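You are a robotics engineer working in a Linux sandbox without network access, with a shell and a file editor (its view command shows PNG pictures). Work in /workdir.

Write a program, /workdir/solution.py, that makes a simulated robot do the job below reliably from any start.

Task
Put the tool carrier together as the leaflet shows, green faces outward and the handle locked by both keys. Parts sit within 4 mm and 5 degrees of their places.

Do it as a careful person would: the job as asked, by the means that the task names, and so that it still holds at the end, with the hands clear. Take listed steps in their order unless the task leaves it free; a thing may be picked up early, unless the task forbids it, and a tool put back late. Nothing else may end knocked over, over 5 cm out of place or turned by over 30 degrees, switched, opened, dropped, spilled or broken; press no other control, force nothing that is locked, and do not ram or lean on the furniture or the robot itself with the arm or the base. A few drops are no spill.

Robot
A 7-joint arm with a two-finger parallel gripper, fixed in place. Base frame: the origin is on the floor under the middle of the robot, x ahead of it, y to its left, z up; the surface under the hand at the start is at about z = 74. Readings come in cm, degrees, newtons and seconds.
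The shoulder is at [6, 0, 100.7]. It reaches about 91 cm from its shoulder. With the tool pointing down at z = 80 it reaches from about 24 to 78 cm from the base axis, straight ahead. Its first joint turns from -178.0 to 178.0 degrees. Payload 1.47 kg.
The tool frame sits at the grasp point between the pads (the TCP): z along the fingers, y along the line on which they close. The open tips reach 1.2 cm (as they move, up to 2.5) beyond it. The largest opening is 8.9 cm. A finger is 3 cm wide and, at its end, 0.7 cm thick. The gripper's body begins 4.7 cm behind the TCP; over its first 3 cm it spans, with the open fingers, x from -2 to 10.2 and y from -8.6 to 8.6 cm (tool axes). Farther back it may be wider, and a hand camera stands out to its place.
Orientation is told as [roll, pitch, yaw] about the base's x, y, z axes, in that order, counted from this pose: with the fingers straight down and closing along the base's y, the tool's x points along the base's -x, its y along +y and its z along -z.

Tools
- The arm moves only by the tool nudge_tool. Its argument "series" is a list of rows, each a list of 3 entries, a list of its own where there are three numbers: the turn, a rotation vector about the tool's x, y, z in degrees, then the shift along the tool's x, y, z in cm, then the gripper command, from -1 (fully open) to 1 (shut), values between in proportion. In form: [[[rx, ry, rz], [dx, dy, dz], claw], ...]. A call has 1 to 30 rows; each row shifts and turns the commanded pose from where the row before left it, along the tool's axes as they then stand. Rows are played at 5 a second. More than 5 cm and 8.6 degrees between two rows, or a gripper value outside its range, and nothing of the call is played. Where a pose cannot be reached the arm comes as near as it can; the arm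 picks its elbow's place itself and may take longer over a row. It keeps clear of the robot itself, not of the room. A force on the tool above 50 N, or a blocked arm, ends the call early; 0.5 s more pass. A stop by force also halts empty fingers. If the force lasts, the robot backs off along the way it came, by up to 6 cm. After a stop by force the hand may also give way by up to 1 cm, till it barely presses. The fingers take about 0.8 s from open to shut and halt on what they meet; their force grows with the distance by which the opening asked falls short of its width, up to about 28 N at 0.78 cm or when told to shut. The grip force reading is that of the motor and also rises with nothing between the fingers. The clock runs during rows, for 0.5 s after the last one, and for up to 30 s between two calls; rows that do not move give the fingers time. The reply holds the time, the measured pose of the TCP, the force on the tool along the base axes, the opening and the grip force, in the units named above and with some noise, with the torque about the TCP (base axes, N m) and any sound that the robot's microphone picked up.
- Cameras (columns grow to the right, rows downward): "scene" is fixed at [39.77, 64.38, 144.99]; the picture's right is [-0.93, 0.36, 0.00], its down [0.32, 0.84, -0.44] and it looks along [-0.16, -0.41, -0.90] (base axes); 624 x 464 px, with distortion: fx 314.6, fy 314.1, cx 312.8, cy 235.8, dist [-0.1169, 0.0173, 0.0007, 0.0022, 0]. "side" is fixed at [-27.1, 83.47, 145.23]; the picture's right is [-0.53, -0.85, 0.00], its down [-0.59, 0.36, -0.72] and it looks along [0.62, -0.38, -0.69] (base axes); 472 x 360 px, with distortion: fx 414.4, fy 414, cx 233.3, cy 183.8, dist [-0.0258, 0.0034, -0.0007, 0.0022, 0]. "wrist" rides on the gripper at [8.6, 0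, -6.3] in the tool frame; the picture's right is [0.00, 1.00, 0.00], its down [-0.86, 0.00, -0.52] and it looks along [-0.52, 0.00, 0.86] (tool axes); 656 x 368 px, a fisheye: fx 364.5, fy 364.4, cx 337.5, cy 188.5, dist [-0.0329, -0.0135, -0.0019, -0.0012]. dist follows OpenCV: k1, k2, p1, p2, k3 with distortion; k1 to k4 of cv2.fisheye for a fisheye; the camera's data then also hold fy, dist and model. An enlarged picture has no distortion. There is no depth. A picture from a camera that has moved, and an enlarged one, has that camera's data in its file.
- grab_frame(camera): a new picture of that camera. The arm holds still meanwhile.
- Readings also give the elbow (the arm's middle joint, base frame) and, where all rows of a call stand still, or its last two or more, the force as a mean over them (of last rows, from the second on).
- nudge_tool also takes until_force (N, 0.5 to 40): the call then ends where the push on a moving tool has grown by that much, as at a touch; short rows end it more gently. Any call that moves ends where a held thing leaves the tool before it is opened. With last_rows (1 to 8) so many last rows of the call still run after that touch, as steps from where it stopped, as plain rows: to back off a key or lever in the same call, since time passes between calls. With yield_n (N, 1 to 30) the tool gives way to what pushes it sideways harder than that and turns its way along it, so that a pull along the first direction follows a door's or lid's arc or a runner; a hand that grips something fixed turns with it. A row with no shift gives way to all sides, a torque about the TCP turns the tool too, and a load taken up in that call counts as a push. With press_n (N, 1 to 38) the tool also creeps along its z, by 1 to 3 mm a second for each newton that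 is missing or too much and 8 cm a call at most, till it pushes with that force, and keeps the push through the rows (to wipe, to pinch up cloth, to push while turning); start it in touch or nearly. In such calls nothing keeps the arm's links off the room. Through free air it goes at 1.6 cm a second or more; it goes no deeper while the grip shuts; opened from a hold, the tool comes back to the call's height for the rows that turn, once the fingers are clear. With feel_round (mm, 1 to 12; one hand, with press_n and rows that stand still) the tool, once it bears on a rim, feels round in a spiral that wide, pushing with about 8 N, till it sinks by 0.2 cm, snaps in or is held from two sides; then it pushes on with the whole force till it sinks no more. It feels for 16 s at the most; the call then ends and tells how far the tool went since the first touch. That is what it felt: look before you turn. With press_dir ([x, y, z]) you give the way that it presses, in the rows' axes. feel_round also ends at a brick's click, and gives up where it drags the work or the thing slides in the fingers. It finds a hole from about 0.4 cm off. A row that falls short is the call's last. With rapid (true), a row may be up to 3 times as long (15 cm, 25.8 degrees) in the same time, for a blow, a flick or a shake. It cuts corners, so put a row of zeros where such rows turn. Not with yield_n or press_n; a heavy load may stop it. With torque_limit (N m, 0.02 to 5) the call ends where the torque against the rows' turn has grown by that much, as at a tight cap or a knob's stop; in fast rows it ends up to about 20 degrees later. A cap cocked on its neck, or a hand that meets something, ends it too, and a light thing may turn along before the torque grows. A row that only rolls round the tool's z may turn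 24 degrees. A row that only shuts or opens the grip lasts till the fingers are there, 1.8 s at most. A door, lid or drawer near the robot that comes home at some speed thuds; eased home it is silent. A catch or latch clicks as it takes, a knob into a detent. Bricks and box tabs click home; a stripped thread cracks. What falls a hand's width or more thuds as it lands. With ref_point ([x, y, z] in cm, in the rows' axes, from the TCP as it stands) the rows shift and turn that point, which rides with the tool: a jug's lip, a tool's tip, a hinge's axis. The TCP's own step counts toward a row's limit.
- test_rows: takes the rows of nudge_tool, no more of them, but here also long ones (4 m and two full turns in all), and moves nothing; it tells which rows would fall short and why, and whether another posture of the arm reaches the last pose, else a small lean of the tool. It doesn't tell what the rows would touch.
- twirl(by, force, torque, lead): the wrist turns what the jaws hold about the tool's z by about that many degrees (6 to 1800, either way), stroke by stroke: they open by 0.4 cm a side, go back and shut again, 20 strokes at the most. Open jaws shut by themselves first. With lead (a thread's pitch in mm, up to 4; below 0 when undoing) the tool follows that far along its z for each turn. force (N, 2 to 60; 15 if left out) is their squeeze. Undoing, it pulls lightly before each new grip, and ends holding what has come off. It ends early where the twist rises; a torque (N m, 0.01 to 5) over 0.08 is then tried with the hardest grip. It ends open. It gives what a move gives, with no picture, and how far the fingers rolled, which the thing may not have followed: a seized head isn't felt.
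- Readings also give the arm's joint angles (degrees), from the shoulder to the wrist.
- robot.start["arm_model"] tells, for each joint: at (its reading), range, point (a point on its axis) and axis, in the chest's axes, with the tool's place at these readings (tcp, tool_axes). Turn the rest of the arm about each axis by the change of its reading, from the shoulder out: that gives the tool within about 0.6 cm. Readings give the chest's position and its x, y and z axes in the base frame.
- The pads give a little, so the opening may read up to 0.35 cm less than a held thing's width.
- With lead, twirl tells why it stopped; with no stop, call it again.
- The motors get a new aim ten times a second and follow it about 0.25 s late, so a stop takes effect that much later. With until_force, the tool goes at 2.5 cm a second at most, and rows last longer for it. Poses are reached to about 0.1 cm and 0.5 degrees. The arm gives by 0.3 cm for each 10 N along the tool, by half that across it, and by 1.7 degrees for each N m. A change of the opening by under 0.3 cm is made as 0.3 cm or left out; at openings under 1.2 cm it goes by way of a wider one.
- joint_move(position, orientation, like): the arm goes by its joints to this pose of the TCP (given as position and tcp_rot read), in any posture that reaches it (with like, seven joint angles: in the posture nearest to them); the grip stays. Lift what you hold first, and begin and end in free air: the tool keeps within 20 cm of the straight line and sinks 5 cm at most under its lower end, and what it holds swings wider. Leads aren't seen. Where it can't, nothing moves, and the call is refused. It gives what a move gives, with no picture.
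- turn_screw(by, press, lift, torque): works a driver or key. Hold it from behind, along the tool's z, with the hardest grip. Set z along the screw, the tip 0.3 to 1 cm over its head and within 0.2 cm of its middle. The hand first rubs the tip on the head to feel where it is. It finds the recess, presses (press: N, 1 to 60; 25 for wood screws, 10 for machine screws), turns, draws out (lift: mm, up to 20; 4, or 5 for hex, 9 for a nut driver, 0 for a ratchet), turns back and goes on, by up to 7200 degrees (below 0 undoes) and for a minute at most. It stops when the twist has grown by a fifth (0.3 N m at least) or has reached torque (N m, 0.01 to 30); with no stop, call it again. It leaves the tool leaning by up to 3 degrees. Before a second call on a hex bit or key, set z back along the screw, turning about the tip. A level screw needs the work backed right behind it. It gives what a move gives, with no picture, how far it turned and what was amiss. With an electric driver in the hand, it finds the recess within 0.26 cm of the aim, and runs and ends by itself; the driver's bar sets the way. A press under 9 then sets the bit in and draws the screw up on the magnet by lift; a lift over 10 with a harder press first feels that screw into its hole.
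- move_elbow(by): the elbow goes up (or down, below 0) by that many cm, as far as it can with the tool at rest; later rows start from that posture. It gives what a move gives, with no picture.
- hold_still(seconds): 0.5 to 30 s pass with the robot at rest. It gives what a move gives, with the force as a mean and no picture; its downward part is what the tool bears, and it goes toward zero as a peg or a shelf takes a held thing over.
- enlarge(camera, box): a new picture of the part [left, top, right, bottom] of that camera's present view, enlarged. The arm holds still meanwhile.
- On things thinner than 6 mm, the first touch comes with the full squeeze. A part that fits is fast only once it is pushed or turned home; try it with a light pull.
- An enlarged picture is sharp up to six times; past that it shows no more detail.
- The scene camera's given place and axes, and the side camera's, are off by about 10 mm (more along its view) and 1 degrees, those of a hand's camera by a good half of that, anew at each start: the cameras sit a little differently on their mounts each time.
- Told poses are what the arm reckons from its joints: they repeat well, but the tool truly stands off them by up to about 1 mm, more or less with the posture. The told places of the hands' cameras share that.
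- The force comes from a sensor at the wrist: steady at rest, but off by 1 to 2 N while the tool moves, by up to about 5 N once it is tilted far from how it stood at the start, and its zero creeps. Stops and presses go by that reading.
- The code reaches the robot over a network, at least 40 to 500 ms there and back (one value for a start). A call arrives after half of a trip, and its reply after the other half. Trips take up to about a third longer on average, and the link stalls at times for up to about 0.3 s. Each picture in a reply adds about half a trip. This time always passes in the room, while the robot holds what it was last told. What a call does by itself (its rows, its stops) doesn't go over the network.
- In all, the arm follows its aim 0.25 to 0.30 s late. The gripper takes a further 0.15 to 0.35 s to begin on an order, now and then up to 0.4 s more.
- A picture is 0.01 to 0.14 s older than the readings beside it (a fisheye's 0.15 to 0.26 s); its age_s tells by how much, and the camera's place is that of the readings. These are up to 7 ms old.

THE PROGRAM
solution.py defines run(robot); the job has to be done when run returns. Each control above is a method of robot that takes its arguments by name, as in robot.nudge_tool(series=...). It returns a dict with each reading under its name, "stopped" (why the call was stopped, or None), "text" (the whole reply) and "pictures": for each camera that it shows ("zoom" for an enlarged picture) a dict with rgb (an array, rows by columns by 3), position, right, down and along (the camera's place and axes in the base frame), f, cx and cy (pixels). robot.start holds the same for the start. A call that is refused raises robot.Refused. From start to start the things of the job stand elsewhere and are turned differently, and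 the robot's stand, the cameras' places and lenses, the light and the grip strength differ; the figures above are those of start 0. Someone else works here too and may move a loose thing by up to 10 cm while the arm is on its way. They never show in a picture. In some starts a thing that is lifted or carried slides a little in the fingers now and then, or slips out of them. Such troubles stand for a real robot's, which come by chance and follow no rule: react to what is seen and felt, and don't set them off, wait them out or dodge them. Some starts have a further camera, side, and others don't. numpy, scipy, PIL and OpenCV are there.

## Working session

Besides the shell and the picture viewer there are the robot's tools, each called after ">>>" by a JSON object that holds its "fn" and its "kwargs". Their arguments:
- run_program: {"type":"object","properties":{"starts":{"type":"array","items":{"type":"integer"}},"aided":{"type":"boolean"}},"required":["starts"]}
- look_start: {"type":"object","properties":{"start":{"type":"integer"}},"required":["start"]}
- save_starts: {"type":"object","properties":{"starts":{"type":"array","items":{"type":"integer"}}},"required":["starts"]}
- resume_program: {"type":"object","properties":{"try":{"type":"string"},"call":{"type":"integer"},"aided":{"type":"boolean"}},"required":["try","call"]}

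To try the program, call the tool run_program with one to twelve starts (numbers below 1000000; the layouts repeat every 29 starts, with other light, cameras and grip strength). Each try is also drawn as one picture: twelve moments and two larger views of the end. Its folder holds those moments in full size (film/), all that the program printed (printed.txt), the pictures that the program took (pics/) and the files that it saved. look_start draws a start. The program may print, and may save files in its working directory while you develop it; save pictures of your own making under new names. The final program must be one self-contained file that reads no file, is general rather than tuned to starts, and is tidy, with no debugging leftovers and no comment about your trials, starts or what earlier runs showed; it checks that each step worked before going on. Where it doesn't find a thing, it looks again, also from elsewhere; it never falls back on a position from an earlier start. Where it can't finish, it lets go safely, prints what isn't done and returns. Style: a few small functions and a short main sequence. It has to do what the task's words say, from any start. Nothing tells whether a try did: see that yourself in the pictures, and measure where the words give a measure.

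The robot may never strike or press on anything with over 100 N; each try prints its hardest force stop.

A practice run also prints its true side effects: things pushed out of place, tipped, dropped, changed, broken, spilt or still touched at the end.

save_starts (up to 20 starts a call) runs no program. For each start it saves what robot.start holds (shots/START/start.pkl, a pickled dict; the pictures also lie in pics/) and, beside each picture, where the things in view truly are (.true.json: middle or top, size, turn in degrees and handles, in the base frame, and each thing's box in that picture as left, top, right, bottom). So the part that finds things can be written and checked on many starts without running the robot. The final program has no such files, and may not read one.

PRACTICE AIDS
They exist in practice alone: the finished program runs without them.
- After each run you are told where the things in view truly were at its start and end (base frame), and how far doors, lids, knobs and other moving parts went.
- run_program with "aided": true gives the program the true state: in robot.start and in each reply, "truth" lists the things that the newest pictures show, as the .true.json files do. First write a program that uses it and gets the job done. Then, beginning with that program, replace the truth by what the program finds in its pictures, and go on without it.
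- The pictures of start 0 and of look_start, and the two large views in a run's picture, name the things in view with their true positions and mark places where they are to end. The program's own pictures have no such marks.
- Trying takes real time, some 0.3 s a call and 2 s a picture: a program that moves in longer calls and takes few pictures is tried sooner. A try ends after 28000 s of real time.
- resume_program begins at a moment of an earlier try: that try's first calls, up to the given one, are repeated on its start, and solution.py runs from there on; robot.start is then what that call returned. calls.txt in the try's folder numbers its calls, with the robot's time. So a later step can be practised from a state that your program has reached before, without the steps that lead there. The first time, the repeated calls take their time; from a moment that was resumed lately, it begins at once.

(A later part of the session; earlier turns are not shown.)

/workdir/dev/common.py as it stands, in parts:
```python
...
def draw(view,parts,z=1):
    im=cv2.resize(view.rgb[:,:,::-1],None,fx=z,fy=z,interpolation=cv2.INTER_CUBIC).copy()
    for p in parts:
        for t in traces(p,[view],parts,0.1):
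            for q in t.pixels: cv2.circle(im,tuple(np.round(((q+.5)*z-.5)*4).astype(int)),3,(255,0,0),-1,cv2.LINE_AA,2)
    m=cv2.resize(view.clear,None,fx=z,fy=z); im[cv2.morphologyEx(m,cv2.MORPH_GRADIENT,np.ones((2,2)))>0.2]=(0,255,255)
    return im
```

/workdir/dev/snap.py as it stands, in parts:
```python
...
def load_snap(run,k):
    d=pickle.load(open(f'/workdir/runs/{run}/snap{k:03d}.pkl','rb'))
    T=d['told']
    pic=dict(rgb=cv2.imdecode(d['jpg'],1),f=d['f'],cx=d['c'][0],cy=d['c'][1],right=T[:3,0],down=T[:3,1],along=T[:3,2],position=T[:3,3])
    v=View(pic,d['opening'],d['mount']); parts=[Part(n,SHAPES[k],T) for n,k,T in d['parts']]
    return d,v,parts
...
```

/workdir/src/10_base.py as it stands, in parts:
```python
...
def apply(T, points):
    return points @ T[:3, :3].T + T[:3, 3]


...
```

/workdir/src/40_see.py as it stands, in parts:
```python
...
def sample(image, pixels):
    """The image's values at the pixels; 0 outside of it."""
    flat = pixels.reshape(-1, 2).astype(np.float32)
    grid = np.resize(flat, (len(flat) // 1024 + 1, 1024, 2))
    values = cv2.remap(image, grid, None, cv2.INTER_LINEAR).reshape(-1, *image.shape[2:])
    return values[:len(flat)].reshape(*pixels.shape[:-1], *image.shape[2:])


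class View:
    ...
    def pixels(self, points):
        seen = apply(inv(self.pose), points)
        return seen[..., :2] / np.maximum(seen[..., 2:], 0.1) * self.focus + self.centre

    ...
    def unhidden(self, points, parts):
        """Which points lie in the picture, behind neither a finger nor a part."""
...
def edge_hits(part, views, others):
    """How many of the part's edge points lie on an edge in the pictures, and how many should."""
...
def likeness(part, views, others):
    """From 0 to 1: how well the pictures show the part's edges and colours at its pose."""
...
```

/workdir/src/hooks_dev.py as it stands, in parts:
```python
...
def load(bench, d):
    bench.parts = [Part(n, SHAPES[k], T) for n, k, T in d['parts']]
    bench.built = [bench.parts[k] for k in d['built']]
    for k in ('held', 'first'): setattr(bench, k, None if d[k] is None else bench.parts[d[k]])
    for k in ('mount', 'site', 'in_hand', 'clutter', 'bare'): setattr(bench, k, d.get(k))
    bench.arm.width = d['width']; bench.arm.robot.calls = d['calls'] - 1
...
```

```bash
cd /workdir; cat src/build.sh; ls dev; cat dev/snap.py dev/common.py; ls runs | tail -30; ls runs/018_start0; cat runs/018_start0/log.txt | tail -60
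```

```text
#!/bin/bash
# build.sh [resume-tuple] [until]
cd /workdir/src; (cat [0-9]*.py; echo "RESUME = ${1:-None}"; echo "UNTIL = ${2:-13}"; cat hooks_dev.py) > /workdir/solution.py; python3 -m py_compile /workdir/solution.py
X0.npy
cal0.py
cmd.py
common.py
crop.py
dims0.py
fit.pkl
fit0.py
geo0.py
h0.py
r1.py
r2.py
snap.py
t_c.py
t_det.py
t_site.py
t_sw.py
from common import *
def load_snap(run,k):
    d=pickle.load(open(f'/workdir/runs/{run}/snap{k:03d}.pkl','rb'))
    T=d['told']
    pic=dict(rgb=cv2.imdecode(d['jpg'],1),f=d['f'],cx=d['c'][0],cy=d['c'][1],right=T[:3,0],down=T[:3,1],along=T[:3,2],position=T[:3,3])
    v=View(pic,d['opening'],d['mount']); parts=[Part(n,SHAPES[k],T) for n,k,T in d['parts']]
    return d,v,parts
if __name__=='__main__':
    ims=[]
    for k in map(int,sys.argv[2:]):
        d,v,parts=load_snap(sys.argv[1],k); im=draw(v,parts); cv2.putText(im,str(k),(5,25),0,1,(0,0,255),2); ims.append(im)
    mont(ims,min(3,len(ims)),'../tmp/m.png')
def back(v,pose,px,axis,val):
    T=inv(pose)@v.pose; r=T[:3,:3]@np.r_[(np.array(px)-v.centre)/v.focus,1]; o=T[:3,3]
    return o+r*(val-o[axis])/r[axis]
def profile(v,pose,y,z,xs):
    """colour steps along the part's x at given y,z"""
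    P=apply(pose,np.c_[xs,np.full(len(xs),y),np.full(len(xs),z)])
    c=sum(sample(v.smooth,v.pixels(P+d*pose[:3,1])) for d in (-.1,0,.1))/3
    g=norm(np.gradient(c,axis=0),axis=1); k=np.where((g==ndimage.maximum_filter1d(g,7))&(g>0.25*np.percentile(g,98)))[0]
    return [(round(float(xs[i]),2),round(float(g[i]),2)) for i in k]
import sys,pickle,json,time,glob
sys.path.insert(0,'/workdir'); sys.path.insert(0,'/workdir/tmp')
import numpy as np, cv2
import solution as S
from solution import *
from mont import mont
from lay import things
NAMES={'carrier end':'end','floor slat':'slat','carrier side':'side','bit holder':'bit holder','handle bar':'handle bar','slotted stand':'stand','carrier divider':'divider','handle key':'key'}
def true_pose(t):
    n=NAMES[t['name']]; T=shift(*t['centre'][:2],t['foot_top_z'][0])@turn(z=t['yaw'])
    if n=='end': T=T@shift(-0.7)@turn(z=-90)
    if n in('divider','key'): T=T@turn(z=90)
    return n,T
def draw(view,parts,z=1):
    im=cv2.resize(view.rgb[:,:,::-1],None,fx=z,fy=z,interpolation=cv2.INTER_CUBIC).copy()
    for p in parts:
        for t in traces(p,[view],parts,0.1):
            for q in t.pixels: cv2.circle(im,tuple(np.round(((q+.5)*z-.5)*4).astype(int)),3,(255,0,0),-1,cv2.LINE_AA,2)
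    m=cv2.resize(view.clear,None,fx=z,fy=z); im[cv2.morphologyEx(m,cv2.MORPH_GRADIENT,np.ones((2,2)))>0.2]=(0,255,255)
    return im
004_start2
005_start2
006_start2
007_start2
008_start0
008_start1
008_start2
008_start3
008_start4
008_start5
008_start6
008_start7
008_start8
008_start9
009_start0
010_start0
010_start12
010_start18
010_start23
010_start28
010_start3
010_start4
011_start0
012_start0
013_start0
014_start0
015_start0
016_start0
017_start0
018_start0
calls.pkl
calls.txt
film
film.png
log.txt
pics
printed.txt
snap001.pkl
snap002.pkl
snap003.pkl
snap004.pkl
snap005.pkl
snap006.pkl
snap007.pkl
snap008.pkl
snap009.pkl
solution.py
state10.pkl
state11.pkl
  inspect bit holder 0.71 moved [ 0.05 -0.    0.01  0.06  0.04  0.24] off [ 0.01  0.03  0.01  0.06  0.04 -0.04] #4
== state 10 call 283 cpu 2
pick handle bar 1.32 [-13.33   0.     3.18] 40.00 3.80 0 [ 87.99  66.32  77.21 -38.26 -24.77 -31.41]
  sight handle bar 0.84 [-0.09 -0.05  0.   -0.    0.   -0.06] #5
   go [ 0.02 -0.01 -0.07  0.09  0.1   0.13] [-0.3  0.7 -0.7] 
   go [ 0.01 -0.1   0.01  0.09  0.1   0.13] [-0.6  1.3 -0.6] 
  grip 1.80 [-0.5  1.3 -0.7] [ 0.02 -0.1  -0.01  0.09  0.1   0.13]
   go [-0.05 -0.01 -0.05  0.14  0.2   0.08] [-0.7  1.1 -1.1] 
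   slid? [195.8 194.4] [ 0.03  0.   -0.04  0.   -0.21 -0.  ]
  measure 0.87 [-0.01 -0.06 -0.   -0.   -0.    0.01] carrier [ 0.  0.  0.  0.  0. -0.] #6
   truth handle bar [-0.07 -0.07 -0.07] tilt 0 z [-0.04  0.01]
   go [-0.03  0.01  0.1   0.1  -0.1   0.01] [ 0.3 -0.3 -1.5] 
   STOP 293 stopped in row 10: the force on the tool changed by as much 
   go [-0.4   0.01 -0.3   0.1   0.1   0.01] [ 0.  -0.2 -1. ] stopped in row 10: the force on the tool changed by as much 
  lower [-0.49  0.01 -0.    0.08 -0.1   0.06] [ 0.  -0.2 -1. ]
  wriggle [-0.22 -0.07 -0.05  0.16  0.1   0.12] [ 0.8 -0.1 -1.3]
   go [ 0.01  0.04 -0.05  0.07 -0.2   0.16] [ 0.4 -0.5 -1.4] 
  lower [-0.04 -0.05 -0.    0.16  0.2  -0.08] [ 0.4 -0.5 -1.4]
   go [-0.06  0.12 -0.    0.07 -0.1   0.16] [ 0.6  0.7 -1.1] 
  lower [-0.05 -0.13 -0.06  0.16  0.1  -0.08] [ 0.6  0.7 -1.1]
   slid? [157.22 160.71] [ 0.06  0.   -0.07 -0.    0.01 -0.  ]
  measure 0.80 [-0.   -0.02 -0.01  0.01  0.02 -0.02] carrier [-0.16  0.04 -0.01  0.   -0.01  0.  ] #7
   truth handle bar [ 0.01 -0.01  0.04] tilt 0 z [-0.04  0.02]
   go [-0.03  0.03 -0.02  0.01 -0.18  0.22] [ 0.3 -0.7 -1.4] 
   STOP 300 stopped in row 11: the force on the tool changed by as much 
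   go [-2.16  0.01 -1.86  0.01 -0.18  0.22] [ 0.5  0.3 -1.1] stopped in row 11: the force on the tool changed by as much 
  lower [-2.86 -0.04 -0.01  0.15  0.18 -0.16] [ 0.5  0.3 -1.1]
  wriggle [-2.65 -0.01 -0.07  0.61  0.37 -0.48] [-0.9  1.  -0.8]
   go [ 0.02 -0.06  0.02  0.01 -0.18  0.22] [ 0.5 -0.3 -0.6] 
  lower [ 0.02  0.03 -0.04  0.15  0.18 -0.16] [ 0.5 -0.3 -0.6]
   go [ 0.01 -0.06 -0.   -0.   -0.    0.  ] [ 0.3  0.  -0.6] 
   go [-0.05  0.02  0.07 -0.   -0.    0.  ] [-0.1 -0.3 -0.7] 
   elbow [5.2, 3.4, 15.8, 115.0, 26.1, 43.2, -58.2]
  inspect end 0.21 moved [ 0.   -0.01 -0.   -0.01  0.   -0.67] off [-0.    0.06  0.   -0.03 -0.08 -0.29]
  inspect end 0.16 moved [-0.07  0.15  0.    0.01  0.01 -0.88] off [ 0.    0.06  0.01 -0.11  0.11 -0.7 ]
  inspect slat 0.47 moved [ 0.    0.03 -0.   -0.    0.   -0.27] off [-0.03  0.    0.05 -1.8   0.    0.05]
  inspect slat 0.50 moved [-0.01  0.03  0.   -0.    0.   -0.35] off [ 0.02  0.04  0.04 -0.41 -0.32 -0.13]
  inspect slat 0.25 moved [-0.01  0.06 -0.   -0.    0.    0.15] off [ 0.22 -0.16  0.01 -1.11 -0.12  0.56]
  inspect side 0.65 moved [-0.04 -0.05 -0.   -0.13  0.05 -0.16] off [0.08 0.06 0.   0.56 0.05 0.09]
  inspect side 0.52 moved [ 0.14  0.06  0.02 -0.02  0.07 -0.18] off [ 0.08  0.02 -0.    0.2   0.1   0.01]
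  inspect divider 0.38 moved [ 0.03 -0.01  0.02  0.02  0.02 -0.1 ] off [ 0.04 -0.04 -0.   -0.06 -0.01  0.08]
  inspect divider 0.28 moved [ 0.09 -0.    0.02  0.    0.1   0.07] off [ 0.01 -0.06 -0.01  0.01 -0.13  0.27]
  inspect bit holder 0.35 moved [ 0.   -0.    0.    0.02  0.   -0.02] off [0.09 0.06 0.01 0.09 0.04 0.15]
  inspect handle bar 0.69 moved [-0.02  0.08 -0.01 -0.03  0.03 -0.09] off [ 0.1  -0.02 -0.01  0.03 -0.03  0.14] #8
== state 11 call 310 cpu 2
pick key 0.92 [0.   0.   7.01] 0.00 1.70 0 [60.42 46.93 81.52 90.18 -0.   -0.  ]
  sight key 0.33 [ 0.02  0.03 -0.01  0.02 -0.03 -0.38] #9
Traceback (most recent call last):
  File "solution.py", line 1349, in run
    do_step(bench, step); save(bench, step + 1)
    ~~~~~~~^^^^^^^^^^^^^
  File "solution.py", line 1298, in do_step
    drop_in(bench, step)
    ~~~~~~~^^^^^^^^^^^^^
  File "solution.py", line 1246, in drop_in
    flip = pick(bench, part, shift(z=above) @ seat(bench, step), tips)
  File "solution.py", line 1026, in pick
    raise Trouble(f"the {part.name} is not where it was")
<run_path>.Trouble: the key is not where it was
```

View /workdir/start0/pics/000_scene.png

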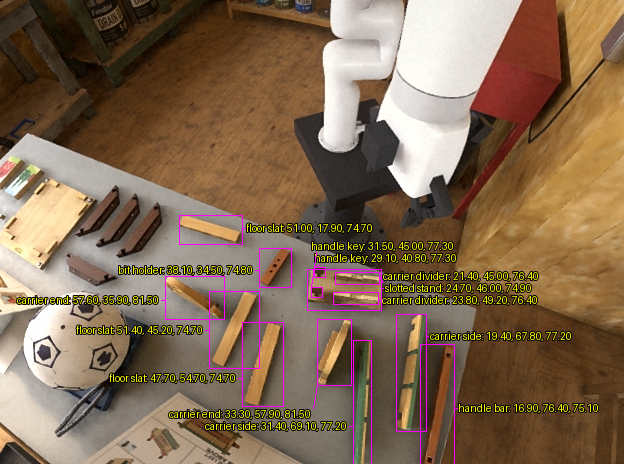

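```bash
cd /workdir/dev; python3 snap.py 018_start0 6 7 8 9; python3 -c "
import cv2; im=cv2.imread('/workdir/tmp/m.png'); print(im.shape)"
```

```text
(1312, 1968, 3)
```

View /workdir/tmp/m.png

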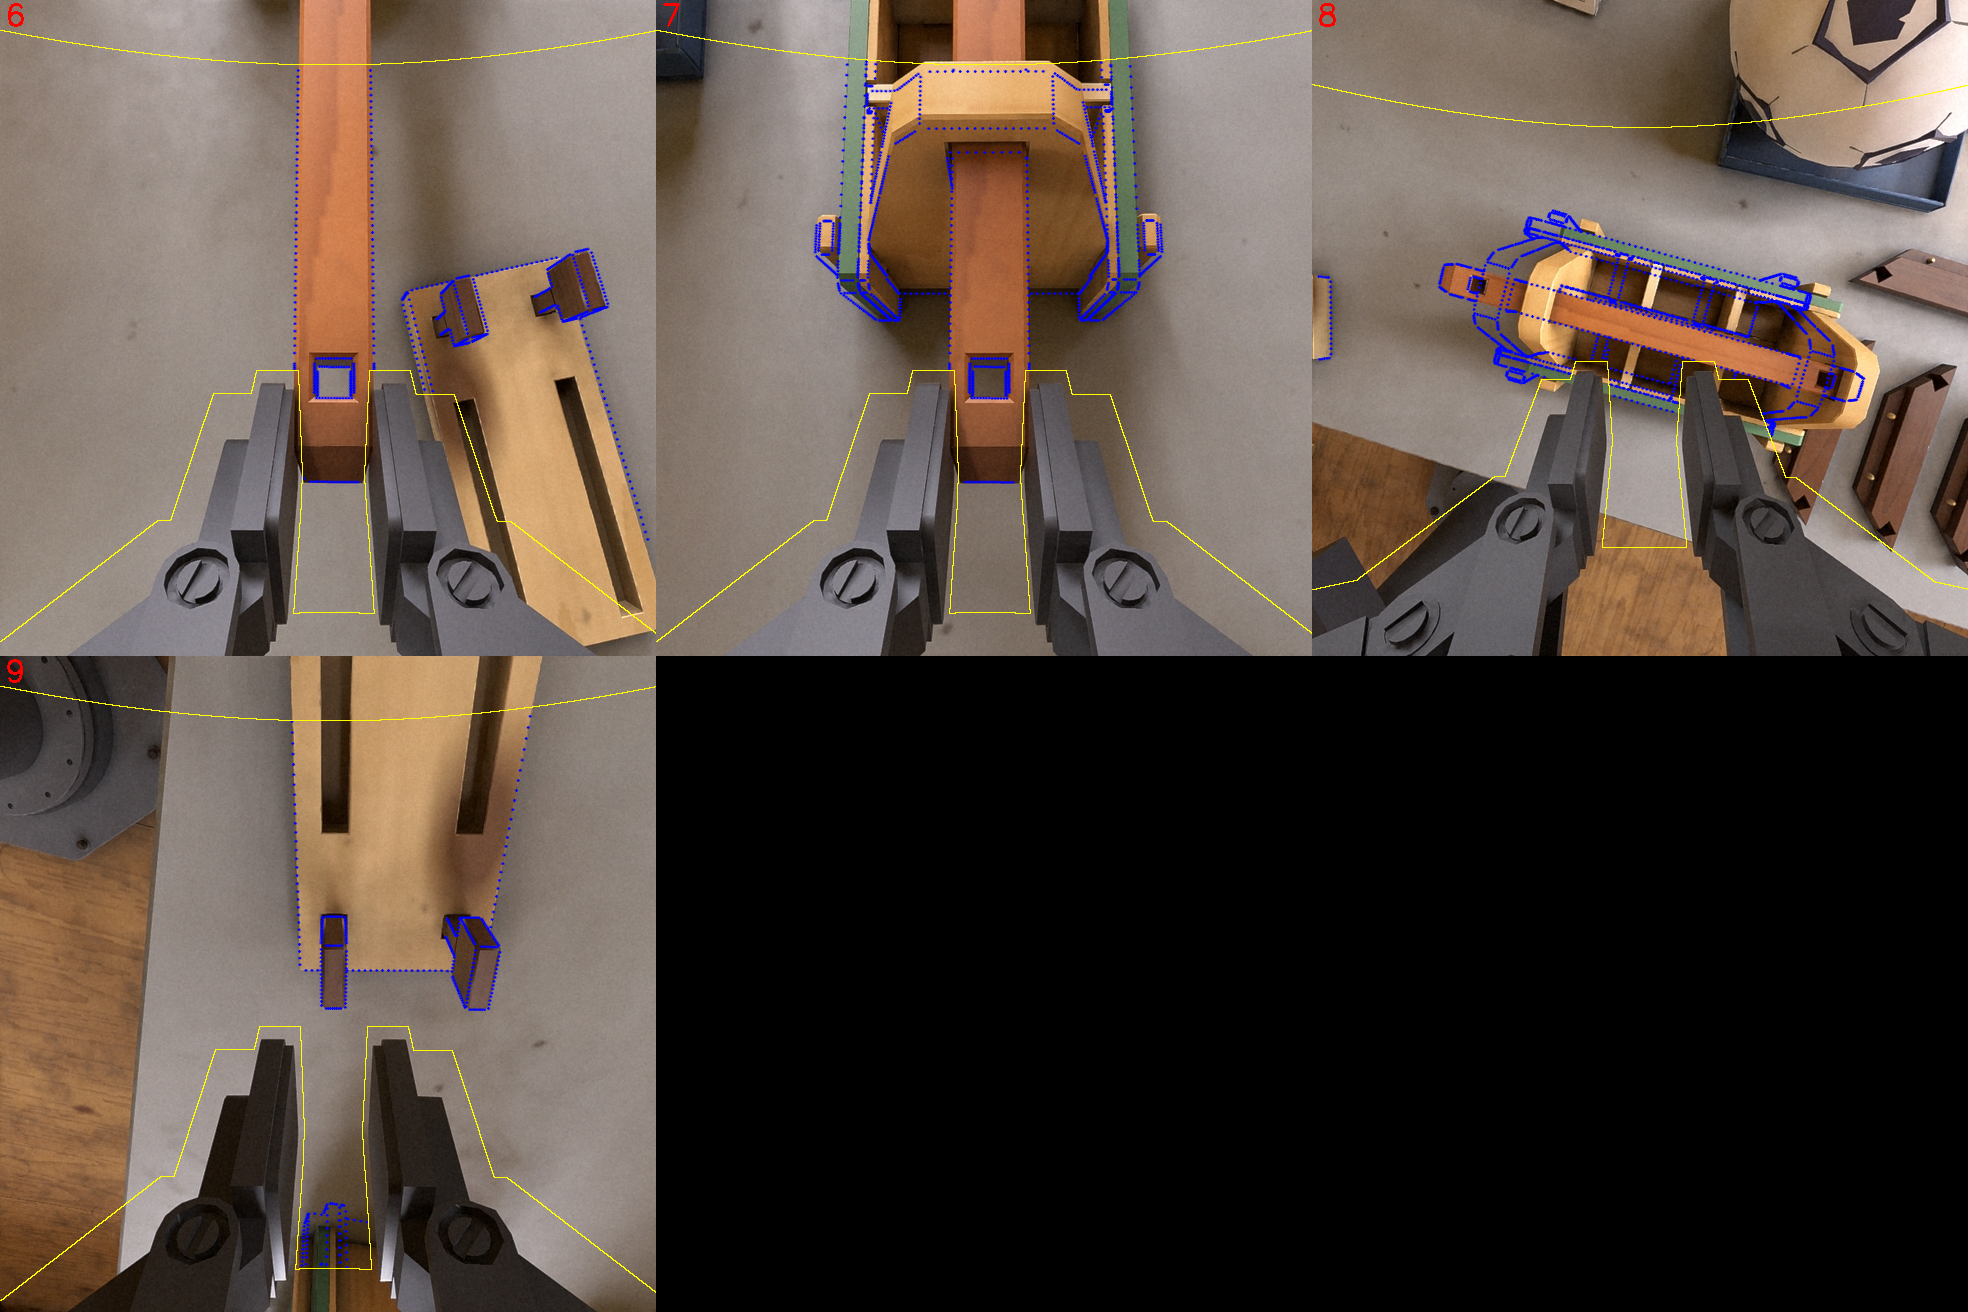

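```bash
cd /workdir/dev; cat > t_key.py <<'EOF'
from snap import *
d,v,parts=load_snap('018_start0',9)
for p in parts:
    if p.name=='key':
        print(edge_hits(p,[v],parts), likeness(p,[v],parts))
        pts=apply(p.pose,p.shape.skin[:,0]); sh=v.unhidden(pts,parts); c=sample(v.colours,v.pixels(pts[sh])); print(sh.sum(),c.mean(0)); 
        print(sample(v.rgb,v.pixels(pts[sh])))
im=draw(v,parts,3)[700:1150,850:1650]; raw=cv2.resize(v.rgb[:,:,::-1],None,fx=3,fy=3,interpolation=cv2.INTER_CUBIC)[700:1150,850:1650]
d,v,parts=load_snap('018_start0',7)
raw2=cv2.resize(v.rgb[:,:,::-1],None,fx=3,fy=3,interpolation=cv2.INTER_CUBIC)
cv2.imwrite('../tmp/m.png',np.vstack([np.hstack([im,raw]),np.hstack([raw2[150:600,600:1400],raw2[950:1400,600:1400]])]))
EOF
python3 t_key.py
```

```text
(np.float64(77.35332570075988), np.float64(110.2)) 0.32968738674819587
29 [0.53892815 0.         0.31577906 0.32391936 0.70715135]
[[ 65  42  24]
 [ 71  45  26]
 [ 66  43  25]
 [ 65  42  24]
 [ 71  45  26]
 [ 66  43  25]
 [ 95  74  54]
 [ 78  57  37]
 [118  88  58]
 [ 95  74  54]
 [ 78  57  37]
 [118  88  58]
 [ 93  77  70]
 [ 93  77  70]
 [121 101  92]
 [121 101  92]
 [ 93  64  53]
 [104  75  64]
 [103  71  61]
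 [129  96  67]
 [107  75  49]
 [115  86  67]
 [129  96  67]
 [107  75  49]
 [115  86  67]
 [102  80  68]
 [102  80  68]
 [121  96  84]
 [121  96  84]]
(np.float64(95.12141275405884), np.float64(132.60000000000002)) 0.5424789957962337
37 [0.65172446 0.         0.5118295  0.5177722  0.8384911 ]
[[ 56  32  18]
 [ 64  36  17]
 [ 64  36  18]
 [ 56  32  18]
 [ 64  36  17]
 [ 64  36  18]
 [ 77  51  30]
 [ 85  58  38]
 [ 86  58  38]
 [ 77  51  30]
 [ 85  58  38]
 [ 86  58  38]
 [ 82  55  35]
 [ 81  55  33]
 [ 83  57  43]
 [ 82  55  35]
 [ 81  55  33]
 [ 83  57  43]
 [ 79  61  52]
 [ 76  57  45]
 [ 81  59  49]
 [ 79  61  52]
 [ 76  57  45]
 [ 81  59  49]
 [107  81  70]
 [110  85  74]
 [117  90  83]
 [ 39  24   8]
 [ 50  29  12]
 [ 39  24   8]
 [ 50  29  12]
 [ 65  41  24]
 [ 83  54  33]
 [ 92  64  42]
 [ 65  41  24]
 [ 83  54  33]
 [ 92  64  42]]
```

View /workdir/tmp/m.png

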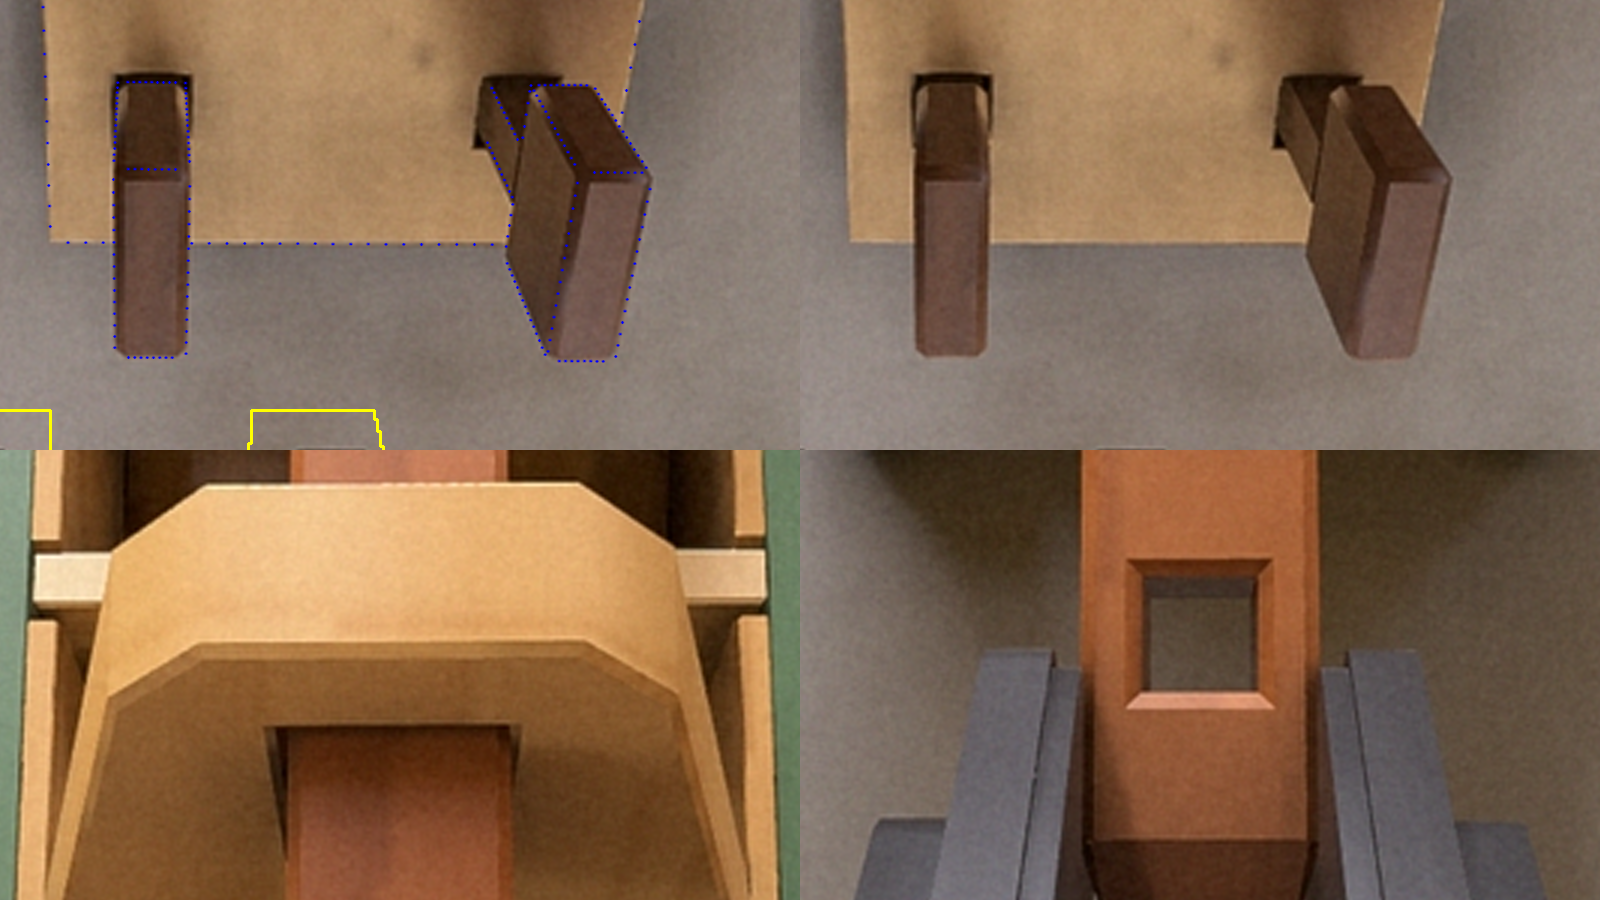

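```bash
cd /workdir/dev; python3 - <<'EOF'
import pickle,numpy as np
L=pickle.load(open('../runs/018_start0/calls.pkl','rb'))
for i,(k,a,r) in enumerate(L):
    if i>=20 and 'torque' in r: print(i+262,k,len(a.get('series',[])),r['time'],r['position'],r['ft_force'],r['torque'],(r['stopped'] or '')[:30])
print(L[31][2]['text'][:900])
EOF
```

```text
283 nudge_tool 28 725.4 [8.36, 66.38, 84.39] [-0.2, 0.7, -0.8] [-0.02, -0.06, -0.08] 
285 nudge_tool 3 727.6 [8.27, 66.17, 79.72] [-0.3, 0.7, -0.7] [-0.03, -0.08, -0.09] 
286 nudge_tool 7 730.0 [8.23, 66.26, 77.21] [-0.6, 1.3, -0.6] [-0.11, -0.1, -0.14] 
287 nudge_tool 1 731.7 [8.23, 66.26, 77.23] [-0.5, 1.3, -0.7] [-0.06, -0.11, -0.09] 
288 nudge_tool 5 733.7 [8.18, 66.21, 79.74] [-0.7, 1.1, -1.1] [-0.12, -0.07, -0.13] 
289 nudge_tool 23 739.3 [30.48, 52.97, 88.8] [0.1, -0.3, -1.3] [0.04, 0.03, -0.01] 
291 nudge_tool 2 741.4 [31.56, 51.87, 88.83] [0.3, -0.3, -1.5] [0.03, 0.02, -0.02] 
292 nudge_tool 12 744.4 [32.72, 50.82, 88.9] [0.0, -0.2, -1.0] [0.01, -0.04, 0.02] stopped in row 10: the force o
293 nudge_tool 25 750.4 [32.86, 50.56, 88.9] [0.8, -0.1, -1.3] [0.0, -0.02, 0.11] 
294 nudge_tool 3 752.0 [33.05, 50.48, 88.97] [0.4, -0.5, -1.4] [0.03, -0.02, 0.04] 
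295 nudge_tool 30 758.9 [44.03, 40.4, 88.9] [0.6, 0.4, -1.4] [0.03, 0.0, 0.08] 
296 nudge_tool 4 760.7 [45.11, 39.4, 88.89] [0.6, 0.7, -1.1] [-0.02, -0.01, 0.04] 
298 nudge_tool 2 762.9 [45.34, 39.23, 88.91] [0.3, -0.7, -1.4] [0.09, 0.03, 0.02] 
299 nudge_tool 24 766.0 [46.6, 38.11, 88.95] [0.5, 0.3, -1.1] [0.01, 0.08, -0.03] stopped in row 11: the force o
300 nudge_tool 25 772.0 [46.82, 38.02, 88.93] [-0.9, 1.0, -0.8] [-0.04, -0.01, -0.02] 
301 nudge_tool 15 775.9 [48.78, 36.23, 88.92] [0.5, -0.3, -0.6] [0.0, 0.01, -0.02] 
302 nudge_tool 1 777.5 [48.76, 36.26, 88.92] [0.3, -0.4, -0.6] [0.03, -0.01, 0.0] 
303 nudge_tool 3 779.1 [48.81, 36.3, 90.93] [0.3, 0.0, -0.6] [-0.02, -0.01, -0.03] 
304 nudge_tool 4 780.8 [48.8, 36.28, 94.85] [-0.1, -0.3, -0.7] [0.0, -0.05, 0.0] 
305 nudge_tool 17 785.2 [62.75, 26.91, 102.3] [0.5, 0.1, -0.4] [0.0, 0.07, -0.02] 
307 nudge_tool 18 790.5 [56.79, 24.89, 100.37] [-0.1, 0.7, -0.6] [-0.05, -0.02, -0.05] 
308 joint_move 0 792.2 [56.82, 24.88, 100.39] [-0.2, 0.1, -0.6] [0.03, -0.04, -0.04] 
310 nudge_tool 24 799.5 [29.12, 40.82, 87.61] [0.3, -0.2, -0.2] [0.05, 0.05, -0.02] 
time: 750.4
position: [32.86, 50.56, 88.9]
tcp_rot: [-0.2, 40.0, 137.7]
ft_force: [0.8, -0.1, -1.3]
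torque: [0.0, -0.02, 0.11]
opening: 1.8
grasp_force: 28.2
joint angles: [57.8, 41.3, 26.4, 78.9, -49.1, 91.7, 135.7]
elbow: [16.19, 20.61, 119.6]
joints allow a turn about the tool's z of: [40.0, -320.0]
chest position: [0.01, -0.01, 100.69]
chest axes: [[1.0, 0.0, 0.0], [0.0, 1.0, 0.0], [0.0, 0.0, 1.0]]
```

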